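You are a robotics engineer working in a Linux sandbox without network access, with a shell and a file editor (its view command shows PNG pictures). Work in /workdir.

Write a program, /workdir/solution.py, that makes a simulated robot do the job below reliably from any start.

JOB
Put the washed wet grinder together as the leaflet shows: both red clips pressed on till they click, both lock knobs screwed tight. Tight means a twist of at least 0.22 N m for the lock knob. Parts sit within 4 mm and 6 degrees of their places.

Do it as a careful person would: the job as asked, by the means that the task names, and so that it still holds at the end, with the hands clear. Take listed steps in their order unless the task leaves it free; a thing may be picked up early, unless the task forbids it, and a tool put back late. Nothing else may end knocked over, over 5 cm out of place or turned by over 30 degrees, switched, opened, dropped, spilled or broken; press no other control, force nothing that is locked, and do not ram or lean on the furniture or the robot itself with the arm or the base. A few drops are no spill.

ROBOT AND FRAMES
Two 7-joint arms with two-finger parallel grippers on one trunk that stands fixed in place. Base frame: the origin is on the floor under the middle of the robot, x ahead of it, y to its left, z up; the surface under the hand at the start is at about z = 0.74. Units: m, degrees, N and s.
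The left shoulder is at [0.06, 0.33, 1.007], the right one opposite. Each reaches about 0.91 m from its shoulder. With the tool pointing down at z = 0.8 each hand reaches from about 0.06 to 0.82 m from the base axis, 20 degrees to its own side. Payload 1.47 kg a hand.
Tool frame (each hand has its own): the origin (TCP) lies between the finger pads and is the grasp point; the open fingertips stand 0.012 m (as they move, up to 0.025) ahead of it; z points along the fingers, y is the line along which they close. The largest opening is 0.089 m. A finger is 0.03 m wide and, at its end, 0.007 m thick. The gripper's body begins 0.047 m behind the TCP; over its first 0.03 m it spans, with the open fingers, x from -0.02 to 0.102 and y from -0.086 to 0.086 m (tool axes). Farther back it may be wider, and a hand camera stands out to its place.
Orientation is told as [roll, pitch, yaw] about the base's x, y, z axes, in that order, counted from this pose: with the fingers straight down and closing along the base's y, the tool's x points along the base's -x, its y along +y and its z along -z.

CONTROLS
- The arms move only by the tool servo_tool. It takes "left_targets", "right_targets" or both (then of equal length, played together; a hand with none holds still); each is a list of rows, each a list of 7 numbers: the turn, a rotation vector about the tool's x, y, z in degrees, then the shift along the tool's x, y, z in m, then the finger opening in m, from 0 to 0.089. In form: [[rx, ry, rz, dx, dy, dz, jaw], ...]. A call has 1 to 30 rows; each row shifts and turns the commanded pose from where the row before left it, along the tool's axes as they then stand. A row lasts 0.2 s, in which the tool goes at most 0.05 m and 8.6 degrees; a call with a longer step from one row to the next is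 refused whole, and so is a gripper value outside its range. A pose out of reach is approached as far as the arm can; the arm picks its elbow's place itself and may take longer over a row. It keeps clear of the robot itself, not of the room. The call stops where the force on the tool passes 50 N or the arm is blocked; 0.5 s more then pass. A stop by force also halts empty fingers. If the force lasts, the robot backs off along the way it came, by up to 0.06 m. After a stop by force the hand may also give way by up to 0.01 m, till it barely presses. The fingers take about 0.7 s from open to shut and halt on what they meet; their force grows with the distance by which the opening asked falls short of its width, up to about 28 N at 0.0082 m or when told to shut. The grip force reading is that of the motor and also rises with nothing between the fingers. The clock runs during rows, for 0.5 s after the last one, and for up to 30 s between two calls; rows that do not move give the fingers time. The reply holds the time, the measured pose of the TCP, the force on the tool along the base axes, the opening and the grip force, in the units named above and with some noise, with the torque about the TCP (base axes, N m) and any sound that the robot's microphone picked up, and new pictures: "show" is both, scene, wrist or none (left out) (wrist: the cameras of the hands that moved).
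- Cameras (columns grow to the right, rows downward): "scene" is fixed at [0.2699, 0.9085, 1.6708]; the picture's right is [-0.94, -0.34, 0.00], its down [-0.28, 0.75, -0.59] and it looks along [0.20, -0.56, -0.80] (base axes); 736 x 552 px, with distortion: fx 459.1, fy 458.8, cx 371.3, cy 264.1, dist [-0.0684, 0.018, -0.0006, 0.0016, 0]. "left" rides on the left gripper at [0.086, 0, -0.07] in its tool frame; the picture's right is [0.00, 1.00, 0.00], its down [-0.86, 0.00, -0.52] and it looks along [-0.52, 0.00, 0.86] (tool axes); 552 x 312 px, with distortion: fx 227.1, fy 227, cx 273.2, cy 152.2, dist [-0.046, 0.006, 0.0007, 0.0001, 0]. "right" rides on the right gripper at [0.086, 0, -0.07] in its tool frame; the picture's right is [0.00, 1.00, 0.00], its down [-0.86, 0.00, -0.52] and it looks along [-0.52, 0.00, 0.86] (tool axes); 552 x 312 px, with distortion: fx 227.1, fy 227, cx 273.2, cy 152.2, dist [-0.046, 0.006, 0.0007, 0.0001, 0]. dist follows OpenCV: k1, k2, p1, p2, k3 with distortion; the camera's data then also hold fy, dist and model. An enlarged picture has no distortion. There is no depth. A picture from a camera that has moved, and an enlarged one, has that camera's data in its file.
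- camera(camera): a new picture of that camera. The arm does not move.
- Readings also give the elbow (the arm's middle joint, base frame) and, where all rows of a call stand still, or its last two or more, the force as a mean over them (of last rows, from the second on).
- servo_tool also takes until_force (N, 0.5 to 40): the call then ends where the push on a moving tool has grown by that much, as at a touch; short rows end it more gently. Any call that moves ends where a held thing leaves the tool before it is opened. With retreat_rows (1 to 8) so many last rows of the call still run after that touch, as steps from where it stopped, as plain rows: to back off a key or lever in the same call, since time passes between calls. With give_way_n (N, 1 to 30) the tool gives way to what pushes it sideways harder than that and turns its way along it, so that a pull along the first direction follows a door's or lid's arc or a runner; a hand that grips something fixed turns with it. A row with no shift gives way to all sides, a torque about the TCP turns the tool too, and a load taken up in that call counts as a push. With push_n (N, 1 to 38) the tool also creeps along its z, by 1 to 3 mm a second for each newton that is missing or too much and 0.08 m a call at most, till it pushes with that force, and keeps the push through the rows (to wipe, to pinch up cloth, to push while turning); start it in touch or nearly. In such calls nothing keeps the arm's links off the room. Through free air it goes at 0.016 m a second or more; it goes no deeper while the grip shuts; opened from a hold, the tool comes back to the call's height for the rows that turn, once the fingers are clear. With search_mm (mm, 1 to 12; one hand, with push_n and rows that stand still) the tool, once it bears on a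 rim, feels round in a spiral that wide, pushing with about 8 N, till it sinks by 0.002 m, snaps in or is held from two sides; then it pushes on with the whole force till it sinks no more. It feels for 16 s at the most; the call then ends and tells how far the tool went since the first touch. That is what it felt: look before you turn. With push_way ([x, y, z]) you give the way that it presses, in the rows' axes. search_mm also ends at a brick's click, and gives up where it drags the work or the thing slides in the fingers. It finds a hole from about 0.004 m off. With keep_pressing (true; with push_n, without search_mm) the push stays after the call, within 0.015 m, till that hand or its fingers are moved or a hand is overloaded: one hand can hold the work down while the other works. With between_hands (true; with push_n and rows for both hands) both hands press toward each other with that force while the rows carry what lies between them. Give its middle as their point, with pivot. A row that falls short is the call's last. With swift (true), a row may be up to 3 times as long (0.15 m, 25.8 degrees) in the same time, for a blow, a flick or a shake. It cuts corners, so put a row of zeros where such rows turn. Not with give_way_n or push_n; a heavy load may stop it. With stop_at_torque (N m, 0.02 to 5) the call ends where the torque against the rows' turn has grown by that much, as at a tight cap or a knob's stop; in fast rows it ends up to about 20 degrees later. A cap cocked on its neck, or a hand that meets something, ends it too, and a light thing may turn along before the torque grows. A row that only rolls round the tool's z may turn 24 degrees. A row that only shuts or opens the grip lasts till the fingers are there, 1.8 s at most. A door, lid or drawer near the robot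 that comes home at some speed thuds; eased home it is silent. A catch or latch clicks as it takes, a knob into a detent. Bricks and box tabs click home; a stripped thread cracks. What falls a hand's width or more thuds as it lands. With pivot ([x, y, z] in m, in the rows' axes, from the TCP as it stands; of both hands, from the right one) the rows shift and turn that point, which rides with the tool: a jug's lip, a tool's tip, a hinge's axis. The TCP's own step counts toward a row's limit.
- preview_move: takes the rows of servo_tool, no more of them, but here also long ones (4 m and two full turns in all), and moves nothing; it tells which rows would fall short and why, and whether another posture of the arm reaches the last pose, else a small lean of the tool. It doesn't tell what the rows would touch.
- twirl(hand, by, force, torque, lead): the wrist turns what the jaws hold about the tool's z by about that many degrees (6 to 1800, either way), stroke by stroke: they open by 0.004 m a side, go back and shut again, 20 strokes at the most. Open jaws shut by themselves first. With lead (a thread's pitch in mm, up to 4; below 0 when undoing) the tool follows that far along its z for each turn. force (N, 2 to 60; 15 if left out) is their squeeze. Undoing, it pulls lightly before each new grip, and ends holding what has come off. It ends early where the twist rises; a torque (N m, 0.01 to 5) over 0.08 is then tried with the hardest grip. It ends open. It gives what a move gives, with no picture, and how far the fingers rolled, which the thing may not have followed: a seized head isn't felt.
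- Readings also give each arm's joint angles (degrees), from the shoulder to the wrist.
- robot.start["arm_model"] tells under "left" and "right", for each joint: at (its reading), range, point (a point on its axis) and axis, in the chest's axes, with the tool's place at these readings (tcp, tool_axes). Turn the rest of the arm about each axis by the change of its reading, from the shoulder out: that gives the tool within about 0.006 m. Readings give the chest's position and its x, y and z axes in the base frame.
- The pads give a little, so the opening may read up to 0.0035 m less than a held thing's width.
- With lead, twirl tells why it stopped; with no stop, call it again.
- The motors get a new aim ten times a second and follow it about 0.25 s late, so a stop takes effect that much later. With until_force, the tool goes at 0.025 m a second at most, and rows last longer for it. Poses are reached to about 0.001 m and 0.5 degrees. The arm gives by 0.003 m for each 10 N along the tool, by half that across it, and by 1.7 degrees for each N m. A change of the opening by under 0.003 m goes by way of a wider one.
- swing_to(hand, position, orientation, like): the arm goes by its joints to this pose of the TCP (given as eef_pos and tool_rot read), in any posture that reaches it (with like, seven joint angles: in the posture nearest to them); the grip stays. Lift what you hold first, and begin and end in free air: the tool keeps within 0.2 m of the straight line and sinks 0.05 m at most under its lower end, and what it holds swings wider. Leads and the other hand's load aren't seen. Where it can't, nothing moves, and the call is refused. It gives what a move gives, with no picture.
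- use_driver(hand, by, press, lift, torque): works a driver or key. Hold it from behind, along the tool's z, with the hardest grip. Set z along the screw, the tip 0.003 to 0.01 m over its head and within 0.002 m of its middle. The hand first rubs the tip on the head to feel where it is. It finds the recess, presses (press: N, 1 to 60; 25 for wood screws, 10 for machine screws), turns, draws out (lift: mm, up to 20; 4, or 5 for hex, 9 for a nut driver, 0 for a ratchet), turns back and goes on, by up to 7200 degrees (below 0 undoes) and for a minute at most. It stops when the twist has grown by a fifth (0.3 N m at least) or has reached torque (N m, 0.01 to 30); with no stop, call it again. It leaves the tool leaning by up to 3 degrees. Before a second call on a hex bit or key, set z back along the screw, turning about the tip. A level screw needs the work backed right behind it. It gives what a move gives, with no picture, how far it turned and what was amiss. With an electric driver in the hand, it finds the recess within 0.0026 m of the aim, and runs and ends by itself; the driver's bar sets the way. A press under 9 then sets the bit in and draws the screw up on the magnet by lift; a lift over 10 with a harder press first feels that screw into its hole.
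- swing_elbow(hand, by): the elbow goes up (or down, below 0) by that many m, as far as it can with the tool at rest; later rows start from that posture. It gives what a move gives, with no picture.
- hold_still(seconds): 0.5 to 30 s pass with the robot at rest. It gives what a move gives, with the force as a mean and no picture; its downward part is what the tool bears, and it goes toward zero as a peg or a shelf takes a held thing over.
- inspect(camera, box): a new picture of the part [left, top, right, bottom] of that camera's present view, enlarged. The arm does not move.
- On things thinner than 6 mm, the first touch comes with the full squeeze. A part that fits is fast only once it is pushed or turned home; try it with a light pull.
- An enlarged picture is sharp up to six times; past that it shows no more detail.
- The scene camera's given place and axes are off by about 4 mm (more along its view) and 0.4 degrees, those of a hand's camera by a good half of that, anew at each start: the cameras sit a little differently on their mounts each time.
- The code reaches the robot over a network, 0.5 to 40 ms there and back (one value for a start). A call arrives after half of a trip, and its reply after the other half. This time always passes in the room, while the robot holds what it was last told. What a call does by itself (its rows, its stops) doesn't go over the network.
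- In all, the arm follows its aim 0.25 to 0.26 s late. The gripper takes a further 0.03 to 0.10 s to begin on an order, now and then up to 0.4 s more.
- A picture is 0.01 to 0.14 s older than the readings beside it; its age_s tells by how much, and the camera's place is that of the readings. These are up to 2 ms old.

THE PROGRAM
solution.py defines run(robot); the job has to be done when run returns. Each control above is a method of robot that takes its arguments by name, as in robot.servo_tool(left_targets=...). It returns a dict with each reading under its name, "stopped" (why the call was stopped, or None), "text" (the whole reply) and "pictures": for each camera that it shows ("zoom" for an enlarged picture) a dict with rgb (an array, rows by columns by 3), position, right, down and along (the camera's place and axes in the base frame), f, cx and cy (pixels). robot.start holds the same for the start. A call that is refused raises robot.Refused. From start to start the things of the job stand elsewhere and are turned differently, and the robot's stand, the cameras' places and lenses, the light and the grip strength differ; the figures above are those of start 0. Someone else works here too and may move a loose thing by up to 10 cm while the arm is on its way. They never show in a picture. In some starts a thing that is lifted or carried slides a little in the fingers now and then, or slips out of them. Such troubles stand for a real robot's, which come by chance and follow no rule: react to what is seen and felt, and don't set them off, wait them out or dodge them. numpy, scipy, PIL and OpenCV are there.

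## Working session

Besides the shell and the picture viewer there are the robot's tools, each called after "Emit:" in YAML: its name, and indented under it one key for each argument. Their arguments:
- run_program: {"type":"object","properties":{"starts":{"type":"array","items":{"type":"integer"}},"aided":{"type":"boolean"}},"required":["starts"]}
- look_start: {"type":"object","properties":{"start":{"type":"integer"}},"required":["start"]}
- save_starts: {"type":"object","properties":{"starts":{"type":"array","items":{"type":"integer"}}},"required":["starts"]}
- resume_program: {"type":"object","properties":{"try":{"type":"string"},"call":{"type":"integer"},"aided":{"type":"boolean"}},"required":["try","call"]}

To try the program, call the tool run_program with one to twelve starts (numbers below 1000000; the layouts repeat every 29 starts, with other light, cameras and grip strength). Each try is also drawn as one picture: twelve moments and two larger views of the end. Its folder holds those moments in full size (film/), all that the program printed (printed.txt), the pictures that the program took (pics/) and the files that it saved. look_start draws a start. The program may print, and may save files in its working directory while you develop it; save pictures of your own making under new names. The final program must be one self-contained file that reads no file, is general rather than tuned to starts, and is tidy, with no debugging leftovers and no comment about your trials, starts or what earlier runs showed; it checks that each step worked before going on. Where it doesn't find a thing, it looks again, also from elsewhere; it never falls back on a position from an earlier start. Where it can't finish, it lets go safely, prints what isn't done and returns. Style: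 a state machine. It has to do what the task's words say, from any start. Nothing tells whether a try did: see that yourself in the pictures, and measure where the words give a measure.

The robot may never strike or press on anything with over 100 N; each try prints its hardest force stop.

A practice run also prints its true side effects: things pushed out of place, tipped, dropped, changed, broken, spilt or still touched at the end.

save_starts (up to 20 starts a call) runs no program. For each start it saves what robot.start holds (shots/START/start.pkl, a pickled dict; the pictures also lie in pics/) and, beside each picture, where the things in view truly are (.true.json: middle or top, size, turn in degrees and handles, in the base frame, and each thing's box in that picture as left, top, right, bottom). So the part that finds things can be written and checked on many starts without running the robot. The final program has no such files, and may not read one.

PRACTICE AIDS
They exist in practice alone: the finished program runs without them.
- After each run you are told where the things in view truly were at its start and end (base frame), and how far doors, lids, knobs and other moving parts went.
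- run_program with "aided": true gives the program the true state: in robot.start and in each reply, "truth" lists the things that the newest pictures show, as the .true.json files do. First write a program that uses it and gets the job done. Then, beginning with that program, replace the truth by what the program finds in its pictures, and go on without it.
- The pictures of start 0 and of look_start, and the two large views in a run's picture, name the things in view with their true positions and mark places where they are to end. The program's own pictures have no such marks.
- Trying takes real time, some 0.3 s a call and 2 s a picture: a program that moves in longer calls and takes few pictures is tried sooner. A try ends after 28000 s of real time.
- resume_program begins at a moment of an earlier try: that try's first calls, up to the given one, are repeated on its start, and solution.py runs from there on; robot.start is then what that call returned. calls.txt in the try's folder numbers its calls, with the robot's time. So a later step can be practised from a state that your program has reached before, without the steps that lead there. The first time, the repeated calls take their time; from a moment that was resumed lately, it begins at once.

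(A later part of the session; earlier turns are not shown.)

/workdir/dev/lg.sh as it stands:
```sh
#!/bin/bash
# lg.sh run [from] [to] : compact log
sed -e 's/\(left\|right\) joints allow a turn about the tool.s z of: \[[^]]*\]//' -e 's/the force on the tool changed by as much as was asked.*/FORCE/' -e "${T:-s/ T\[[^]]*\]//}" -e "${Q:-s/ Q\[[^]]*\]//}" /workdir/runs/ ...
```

Emit:
run_program:
  starts: [41,42,43,58,59,60,61,62,63,64,65,66]
  aided: false

```text
start 41: the simulator could not run this start; take another

start 42: the simulator could not run this start; take another

start 43: the program ran to its end; ended at 2614 s after 828 calls; force stops 0; side effects: none; picture: runs/027_start43/film.png
truly, at the start (base frame, m): black coupler middle [0.417, 0.257, 0.748], turned -107.0 degrees; grinder drum middle [0.465, 0.495, 0.795], turned -99.0 degrees; white bush middle [0.425, 0.129, 0.746], turned -84.0 degrees; roller cradle middle [0.438, -0.152, 0.799], turned -92.0 degrees; roller stone middle [0.57, -0.087, 0.768], turned -79.0 degrees; green wiper middle [0.445, 0.691, 0.762], turned -73.0 degrees; roller stone middle [0.574, -0.185, 0.768], turned -79.0 degrees; green wiper middle [0.694, 0.684, 0.762], turned 171.0 degrees; drum lid middle [0.783, 0.46, 0.752], turned 2.0 degrees; lock arm middle [0.68, -0.184, 0.746], turned -90.0 degrees; red clip middle [0.385, 0.007, 0.749], turned 149.0 degrees; red clip middle [0.434, 0.195, 0.749], turned 91.0 degrees; lock knob middle [0.452, -0.43, 0.751], turned 109.0 degrees; lock knob middle [0.56, -0.368, 0.751], turned -137.0 degrees; grinder base middle [0.6, 0.134, 0.864], turned -90.0 degrees
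truly, at the end (base frame, m): black coupler middle [0.601, 0.18, 0.833], turned -90.0 degrees; grinder drum middle [0.601, 0.18, 0.882], turned -99.0 degrees; white bush middle [0.601, 0.18, 0.86], turned -22.0 degrees; roller cradle middle [0.602, 0.18, 0.919], turned -90.0 degrees; roller stone middle [0.602, 0.132, 0.882], turned 90.0 degrees; green wiper middle [0.674, 0.176, 0.89], turned -90.0 degrees; roller stone middle [0.602, 0.229, 0.882], turned -90.0 degrees; green wiper middle [0.53, 0.185, 0.89], turned 89.0 degrees; drum lid middle [0.601, 0.181, 0.942], turned -1.0 degrees; lock arm middle [0.6, 0.091, 0.969], turned -91.0 degrees; red clip middle [0.601, 0.101, 0.922], turned 90.0 degrees; red clip middle [0.602, 0.259, 0.922], turned 90.0 degrees; lock knob middle [0.633, 0.008, 0.986], turned 93.0 degrees; lock knob middle [0.567, 0.008, 0.986], turned -154.0 degrees
carry: stopped in row 23 (right hand): the held thing left the tool; the commanded pose is now the measured one
The grinder is put together.
open seats 0 calls 828 real 5327 cpu 399

start 58: the program ran to its end; ended at 2039 s after 718 calls; force stops 0; side effects: none; picture: runs/027_start58/film.png
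truly, at the start (base frame, m): black coupler middle [0.283, 0.078, 0.748], turned -94.0 degrees; grinder drum middle [0.319, 0.511, 0.795], turned -96.0 degrees; white bush middle [0.227, 0.139, 0.746], turned -31.0 degrees; roller cradle middle [0.301, -0.171, 0.799], turned -81.0 degrees; roller stone middle [0.634, 0.033, 0.768], turned 146.0 degrees; green wiper middle [0.216, 0.666, 0.762], turned -53.0 degrees; roller stone middle [0.483, -0.36, 0.768], turned -71.0 degrees; green wiper middle [0.553, 0.69, 0.762], turned -95.0 degrees; drum lid middle [0.574, 0.484, 0.752], turned -179.0 degrees; lock arm middle [0.594, -0.15, 0.746], turned -84.0 degrees; red clip middle [0.3, 0.287, 0.749], turned -77.0 degrees; red clip middle [0.403, -0.037, 0.749], turned -56.0 degrees; lock knob middle [0.351, -0.343, 0.751], turned 172.0 degrees; lock knob middle [0.451, -0.127, 0.751], turned -144.0 degrees; grinder base middle [0.45, 0.184, 0.864], turned -90.0 degrees
truly, at the end (base frame, m): black coupler middle [0.451, 0.23, 0.833], turned 179.0 degrees; grinder drum middle [0.45, 0.23, 0.882], turned -123.0 degrees; roller cradle middle [0.451, 0.23, 0.919], turned -90.0 degrees; roller stone middle [0.451, 0.279, 0.882], turned 90.0 degrees; green wiper middle [0.379, 0.234, 0.89], turned 90.0 degrees; roller stone middle [0.451, 0.181, 0.882], turned -90.0 degrees; green wiper middle [0.522, 0.227, 0.89], turned -90.0 degrees; drum lid middle [0.45, 0.23, 0.942], turned -180.0 degrees; lock arm middle [0.45, 0.142, 0.969], turned -90.0 degrees; red clip middle [0.451, 0.151, 0.922], turned -90.0 degrees; red clip middle [0.45, 0.31, 0.922], turned -89.0 degrees; lock knob middle [0.483, 0.058, 0.986], turned 158.0 degrees; lock knob middle [0.417, 0.058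, 0.986], turned -165.0 degrees
The grinder is put together.
open seats 0 calls 718 real 4806 cpu 292

start 59: the program ran to its end; ended at 5512 s after 1483 calls; force stops 0; side effects: none; picture: runs/027_start59/film.png
truly, at the start (base frame, m): black coupler middle [0.282, 0.296, 0.748], turned 89.0 degrees; grinder drum middle [0.349, 0.497, 0.795], turned -72.0 degrees; roller cradle middle [0.312, -0.105, 0.799], turned -97.0 degrees; roller stone middle [0.484, -0.09, 0.768], turned -146.0 degrees; green wiper middle [0.466, 0.709, 0.762], turned -125.0 degrees; roller stone middle [0.364, -0.374, 0.768], turned -84.0 degrees; green wiper middle [0.339, 0.693, 0.762], turned 68.0 degrees; drum lid middle [0.638, 0.575, 0.752], turned -77.0 degrees; lock arm middle [0.552, -0.256, 0.746], turned 180.0 degrees; lock knob middle [0.273, -0.242, 0.751], turned 176.0 degrees; lock knob middle [0.36, -0.278, 0.751], turned 11.0 degrees; grinder base middle [0.45, 0.184, 0.864], turned -90.0 degrees; leaflet middle [0.737, 0.18, 0.873], turned -74.0 degrees
truly, at the end (base frame, m): grinder drum middle [0.45, 0.228, 0.882], turned -67.0 degrees; roller cradle middle [0.312, -0.105, 0.799], turned -97.0 degrees; roller stone middle [0.484, -0.09, 0.768], turned -146.0 degrees; green wiper middle [0.453, 0.748, 0.762], turned -99.0 degrees; roller stone middle [0.364, -0.374, 0.768], turned -84.0 degrees; green wiper middle [0.339, 0.693, 0.762], turned 68.0 degrees; drum lid middle [0.612, 0.863, 0.752], turned -80.0 degrees; lock arm middle [0.552, -0.256, 0.746], turned 180.0 degrees; red clip middle [0.304, 0.121, 0.749], turned -37.0 degrees; red clip middle [0.291, 0.074, 0.749], turned -55.0 degrees; lock knob middle [0.273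, -0.242, 0.751], turned 176.0 degrees; lock knob middle [0.36, -0.278, 0.751], turned 11.0 degrees; leaflet middle [0.636, 0.581, 0.76], turned 15.0 degrees
choose: the roller cradle wasn't found
choose: the roller cradle wasn't found
choose: the roller cradle wasn't found
choose: the roller cradle wasn't found
choose: the roller cradle wasn't found
choose: the roller cradle wasn't found
choose: the roller cradle wasn't found
choose: the roller cradle wasn't found
choose: the roller cradle wasn't found
choose: the roller cradle wasn't found
Not done: roller cradle, roller stone, roller stone, red clip, red clip, green wiper, green wiper, drum lid, lock arm, lock knob, lock knob
open seats 11 calls 1483 real 8756 cpu 2233

start 60: the program ran to its end; ended at 3374 s after 1149 calls; force stops 0; side effects: none; picture: runs/027_start60/film.png
truly, at the start (base frame, m): black coupler middle [0.31, 0.29, 0.748], turned -78.0 degrees; grinder drum middle [0.383, 0.45, 0.795], turned -96.0 degrees; white bush middle [0.284, 0.112, 0.746], turned -81.0 degrees; roller cradle middle [0.349, -0.202, 0.799], turned -89.0 degrees; roller stone middle [0.476, -0.084, 0.768], turned 88.0 degrees; green wiper middle [0.668, 0.653, 0.762], turned -64.0 degrees; roller stone middle [0.487, -0.235, 0.768], turned 84.0 degrees; green wiper middle [0.306, 0.617, 0.762], turned -74.0 degrees; drum lid middle [0.629, 0.471, 0.752], turned -88.0 degrees; lock arm middle [0.651, -0.18, 0.746], turned 115.0 degrees; red clip middle [0.357, 0.025, 0.749], turned 156.0 degrees; red clip middle [0.299, -0.022, 0.749], turned 111.0 degrees; lock knob middle [0.398, -0.355, 0.751], turned -13.0 degrees; lock knob middle [0.478, -0.342, 0.751], turned 92.0 degrees; grinder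 base middle [0.5, 0.134, 0.864], turned -90.0 degrees
truly, at the end (base frame, m): grinder drum middle [0.383, 0.45, 0.795], turned -96.0 degrees; white bush middle [0.284, 0.112, 0.746], turned -81.0 degrees; roller cradle middle [0.349, -0.202, 0.799], turned -89.0 degrees; roller stone middle [0.476, -0.084, 0.768], turned 88.0 degrees; green wiper middle [0.668, 0.653, 0.762], turned -64.0 degrees; roller stone middle [0.487, -0.235, 0.768], turned 84.0 degrees; green wiper middle [0.306, 0.617, 0.762], turned -74.0 degrees; drum lid middle [0.629, 0.471, 0.752], turned -88.0 degrees; lock arm middle [0.651, -0.18, 0.746], turned 115.0 degrees; red clip middle [0.357, 0.025, 0.749], turned 156.0 degrees; red clip middle [0.299, -0.022, 0.749], turned 111.0 degrees; lock knob middle [0.398, -0.355, 0.751], turned -13.0 degrees; lock knob middle [0.478, -0.342, 0.751], turned 92.0 degrees
carry: stopped in row 17 (left hand): the held thing left the tool; the commanded pose is now the measured one
Not done: black coupler, grinder drum, white bush, roller cradle, roller stone, roller stone, red clip, red clip, green wiper, green wiper, drum lid, lock arm, lock knob, lock knob
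open seats 14 calls 1149 real 5946 cpu 758

start 61: the program ran to its end; ended at 2558 s after 644 calls; force stops 0; side effects: none; picture: runs/027_start61/film.png
truly, at the start (base frame, m): black coupler middle [0.36, 0.229, 0.748], turned -174.0 degrees; grinder drum middle [0.415, 0.528, 0.795], turned -99.0 degrees; white bush middle [0.366, 0.115, 0.746], turned 82.0 degrees; roller cradle middle [0.429, -0.138, 0.799], turned -93.0 degrees; roller stone middle [0.355, -0.285, 0.768], turned 139.0 degrees; green wiper middle [0.452, 0.703, 0.762], turned -140.0 degrees; roller stone middle [0.572, -0.279, 0.768], turned -115.0 degrees; green wiper middle [0.338, 0.708, 0.762], turned -139.0 degrees; drum lid middle [0.673, 0.615, 0.752], turned -167.0 degrees; lock arm middle [0.803, -0.077, 0.746], turned -156.0 degrees; red clip middle [0.379, 0.052, 0.749], turned -91.0 degrees; red clip middle [0.345, 0.005, 0.749], turned 62.0 degrees; lock knob middle [0.621, -0.099, 0.751], turned 18.0 degrees; lock knob middle [0.589, -0.165, 0.751], turned -4.0 degrees; grinder base middle [0.55, 0.184, 0.864], turned -90.0 degrees
truly, at the end (base frame, m): black coupler middle [0.549, 0.23, 0.833], turned -90.0 degrees; grinder drum middle [0.415, 0.528, 0.795], turned -99.0 degrees; white bush middle [0.366, 0.115, 0.746], turned 82.0 degrees; roller cradle middle [0.429, -0.138, 0.799], turned -93.0 degrees; roller stone middle [0.355, -0.285, 0.768], turned 139.0 degrees; green wiper middle [0.452, 0.703, 0.762], turned -140.0 degrees; roller stone middle [0.572, -0.279, 0.768], turned -115.0 degrees; drum lid middle [0.673, 0.615, 0.752], turned -167.0 degrees; lock arm middle [0.803, -0.077, 0.746], turned -156.0 degrees; red clip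 middle [0.379, 0.052, 0.749], turned -91.0 degrees; red clip middle [0.345, 0.005, 0.749], turned 62.0 degrees; lock knob middle [0.621, -0.099, 0.751], turned 18.0 degrees; lock knob middle [0.589, -0.165, 0.751], turned -4.0 degrees
carry: the black coupler is no longer in the fingers
choose: no way was found to grip the black coupler
choose: no way was found to grip the black coupler
choose: no way was found to grip the black coupler
choose: no way was found to grip the black coupler
Not done: black coupler, grinder drum, white bush, roller cradle, roller stone, roller stone, red clip, red clip, green wiper, green wiper, drum lid, lock arm, lock knob, lock knob
open seats 14 calls 644 real 5269 cpu 943

start 62: the program ran to its end; ended at 2047 s after 672 calls; force stops 0; side effects: none; picture: runs/027_start62/film.png
truly, at the start (base frame, m): black coupler middle [0.316, 0.295, 0.748], turned 4.0 degrees; grinder drum middle [0.384, 0.467, 0.795], turned -98.0 degrees; white bush middle [0.338, 0.184, 0.746], turned -92.0 degrees; roller cradle middle [0.338, -0.214, 0.799], turned -91.0 degrees; roller stone middle [0.462, -0.119, 0.768], turned -89.0 degrees; green wiper middle [0.594, 0.679, 0.762], turned -21.0 degrees; roller stone middle [0.325, -0.015, 0.768], turned -35.0 degrees; green wiper middle [0.533, 0.729, 0.762], turned -159.0 degrees; drum lid middle [0.626, 0.471, 0.752], turned -90.0 degrees; lock arm middle [0.673, -0.159, 0.746], turned -16.0 degrees; red clip middle [0.307, 0.127, 0.749], turned 108.0 degrees; red clip middle [0.387, -0.095, 0.749], turned -76.0 degrees; lock knob middle [0.478, -0.238, 0.751], turned -20.0 degrees; lock knob middle [0.596, -0.314, 0.751], turned 91.0 degrees; grinder base middle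 [0.5, 0.134, 0.864], turned -90.0 degrees
truly, at the end (base frame, m): black coupler middle [0.5, 0.18, 0.833], turned 1.0 degrees; grinder drum middle [0.5, 0.18, 0.882], turned -104.0 degrees; white bush middle [0.5, 0.18, 0.86], turned -121.0 degrees; roller cradle middle [0.5, 0.18, 0.919], turned -90.0 degrees; roller stone middle [0.499, 0.131, 0.882], turned 90.0 degrees; green wiper middle [0.428, 0.185, 0.89], turned 90.0 degrees; roller stone middle [0.5, 0.229, 0.882], turned -90.0 degrees; green wiper middle [0.572, 0.176, 0.89], turned -90.0 degrees; drum lid middle [0.5, 0.18, 0.942], turned -90.0 degrees; lock arm middle [0.501, 0.092, 0.969], turned -90.0 degrees; red clip middle [0.5, 0.101, 0.922], turned 90.0 degrees; red clip middle [0.501, 0.259, 0.922], turned -90.0 degrees; lock knob middle [0.467, 0.008, 0.986], turned -45.0 degrees; lock knob middle [0.533, 0.008, 0.986], turned 63.0 degrees
The grinder is put together.
open seats 0 calls 672 real 4832 cpu 330

start 63: the program ran to its end; ended at 2448 s after 772 calls; force stops 0; side effects: none; picture: runs/027_start63/film.png
truly, at the start (base frame, m): black coupler middle [0.309, 0.308, 0.748], turned -103.0 degrees; grinder drum middle [0.352, 0.497, 0.795], turned -89.0 degrees; white bush middle [0.298, 0.245, 0.746], turned -84.0 degrees; roller cradle middle [0.338, -0.167, 0.799], turned -87.0 degrees; roller stone middle [0.458, -0.12, 0.768], turned -90.0 degrees; green wiper middle [0.469, 0.775, 0.762], turned -10.0 degrees; roller stone middle [0.713, -0.005, 0.768], turned 158.0 degrees; green wiper middle [0.449, 0.699, 0.762], turned -85.0 degrees; drum lid middle [0.593, 0.505, 0.752], turned -83.0 degrees; lock arm middle [0.668, -0.197, 0.746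], turned -130.0 degrees; red clip middle [0.336, 0.102, 0.749], turned 107.0 degrees; red clip middle [0.335, -0.02, 0.749], turned 67.0 degrees; lock knob middle [0.404, -0.308, 0.751], turned -53.0 degrees; lock knob middle [0.422, -0.425, 0.751], turned 67.0 degrees; grinder base middle [0.5, 0.134, 0.864], turned -90.0 degrees
truly, at the end (base frame, m): grinder drum middle [0.501, 0.18, 0.882], turned -89.0 degrees; roller cradle middle [0.501, 0.18, 0.919], turned -90.0 degrees; roller stone middle [0.501, 0.13, 0.882], turned 90.0 degrees; green wiper middle [0.43, 0.184, 0.89], turned 90.0 degrees; roller stone middle [0.502, 0.229, 0.882], turned 90.0 degrees; green wiper middle [0.572, 0.176, 0.89], turned -90.0 degrees; drum lid middle [0.502, 0.18, 0.942], turned -85.0 degrees; lock arm middle [0.501, 0.091, 0.969], turned -90.0 degrees; red clip middle [0.501, 0.101, 0.922], turned 89.0 degrees; red clip middle [0.501, 0.259, 0.922], turned 90.0 degrees; lock knob middle [0.533, 0.008, 0.986], turned -71.0 degrees; lock knob middle [0.467, 0.008, 0.986], turned 45.0 degrees
carry: stopped in row 9 (left hand): the held thing left the tool; the commanded pose is now the measured one
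The grinder is put together.
open seats 0 calls 772 real 5272 cpu 396

start 64: the program did not end by itself; ended at 1873 s after 618 calls; force stops 0; side effects: none; picture: runs/027_start64/film.png
truly, at the start (base frame, m): black coupler middle [0.358, 0.288, 0.748], turned 6.0 degrees; grinder drum middle [0.43, 0.485, 0.795], turned -98.0 degrees; white bush middle [0.405, 0.13, 0.746], turned -129.0 degrees; roller cradle middle [0.393, -0.139, 0.799], turned -89.0 degrees; roller stone middle [0.56, -0.229, 0.768], turned 67.0 degrees; green wiper middle [0.397, 0.757, 0.762], turned 109.0 degrees; roller stone middle [0.417, -0.313, 0.768], turned 176.0 degrees; green wiper middle [0.413, 0.642, 0.762], turned 109.0 degrees; drum lid middle [0.78, 0.56, 0.752], turned 9.0 degrees; lock arm middle [0.745, -0.175, 0.746], turned -144.0 degrees; red clip middle [0.377, -0.022, 0.749], turned 1.0 degrees; red clip middle [0.348, 0.089, 0.749], turned 1.0 degrees; lock knob middle [0.334, -0.319, 0.751], turned 180.0 degrees; lock knob middle [0.57, -0.05, 0.751], turned -85.0 degrees; grinder base middle [0.55, 0.184, 0.864], turned -90.0 degrees
truly, at the end (base frame, m): grinder drum middle [0.549, 0.23, 0.882], turned -111.0 degrees; roller cradle middle [0.549, 0.23, 0.919], turned -89.0 degrees; roller stone middle [0.548, 0.279, 0.882], turned 90.0 degrees; roller stone middle [0.417, -0.313, 0.768], turned 176.0 degrees; green wiper middle [0.413, 0.642, 0.762], turned 109.0 degrees; drum lid middle [0.78, 0.56, 0.752], turned 9.0 degrees; lock arm middle [0.745, -0.175, 0.746], turned -144.0 degrees; red clip middle [0.377, -0.022, 0.749], turned 1.0 degrees; red clip middle [0.348, 0.089, 0.749], turned 1.0 degrees; lock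 knob middle [0.334, -0.319, 0.751], turned 180.0 degrees; lock knob middle [0.57, -0.05, 0.751], turned -85.0 degrees
approach: there is no way to the roller stone
approach: there is no way to the roller stone

start 65: the program ran to its end; ended at 2351 s after 791 calls; force stops 0; side effects: none; picture: runs/027_start65/film.png
truly, at the start (base frame, m): black coupler middle [0.277, 0.384, 0.748], turned -96.0 degrees; grinder drum middle [0.323, 0.548, 0.795], turned -90.0 degrees; roller cradle middle [0.281, -0.08, 0.799], turned -88.0 degrees; roller stone middle [0.419, -0.015, 0.768], turned -93.0 degrees; green wiper middle [0.288, 0.874, 0.762], turned 136.0 degrees; roller stone middle [0.421, -0.246, 0.768], turned -157.0 degrees; green wiper middle [0.399, 0.735, 0.762], turned 56.0 degrees; drum lid middle [0.574, 0.61, 0.752], turned 70.0 degrees; lock arm middle [0.54, -0.063, 0.746], turned -87.0 degrees; red clip middle [0.274, 0.138, 0.749], turned -111.0 degrees; red clip middle [0.228, 0.148, 0.749], turned 15.0 degrees; lock knob middle [0.418, -0.118, 0.751], turned 127.0 degrees; lock knob middle [0.569, -0.268, 0.751], turned 98.0 degrees; grinder base middle [0.45, 0.234, 0.864], turned -90.0 degrees
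truly, at the end (base frame, m): grinder drum middle [0.45, 0.281, 0.882], turned -92.0 degrees; white bush middle [0.45, 0.281, 0.86], turned -6.0 degrees; roller cradle middle [0.45, 0.281, 0.919], turned -89.0 degrees; roller stone middle [0.448, 0.331, 0.882], turned -89.0 degrees; green wiper middle [0.521, 0.278, 0.89], turned -89.0 degrees; roller stone middle [0.45, 0.232, 0.882], turned -90.0 degrees; green wiper middle [0.377, 0.284, 0.89], turned 91.0 degrees; drum lid middle [0.45, 0.281, 0.942], turned 69.0 degrees; lock arm middle [0.451, 0.191, 0.969], turned -90.0 degrees; red clip middle [0.448, 0.36, 0.922], turned -89.0 degrees; red clip middle [0.451, 0.201, 0.922], turned -89.0 degrees; lock knob middle [0.417, 0.108, 0.986], turned 105.0 degrees; lock knob middle [0.483, 0.108, 0.986], turned 76.0 degrees
lift: stopped in row 4 (left hand): the held thing left the tool; the commanded pose is now the measured one
The grinder is put together.
open seats 0 calls 791 real 5068 cpu 370

start 66: the simulator could not run this start; take another
```

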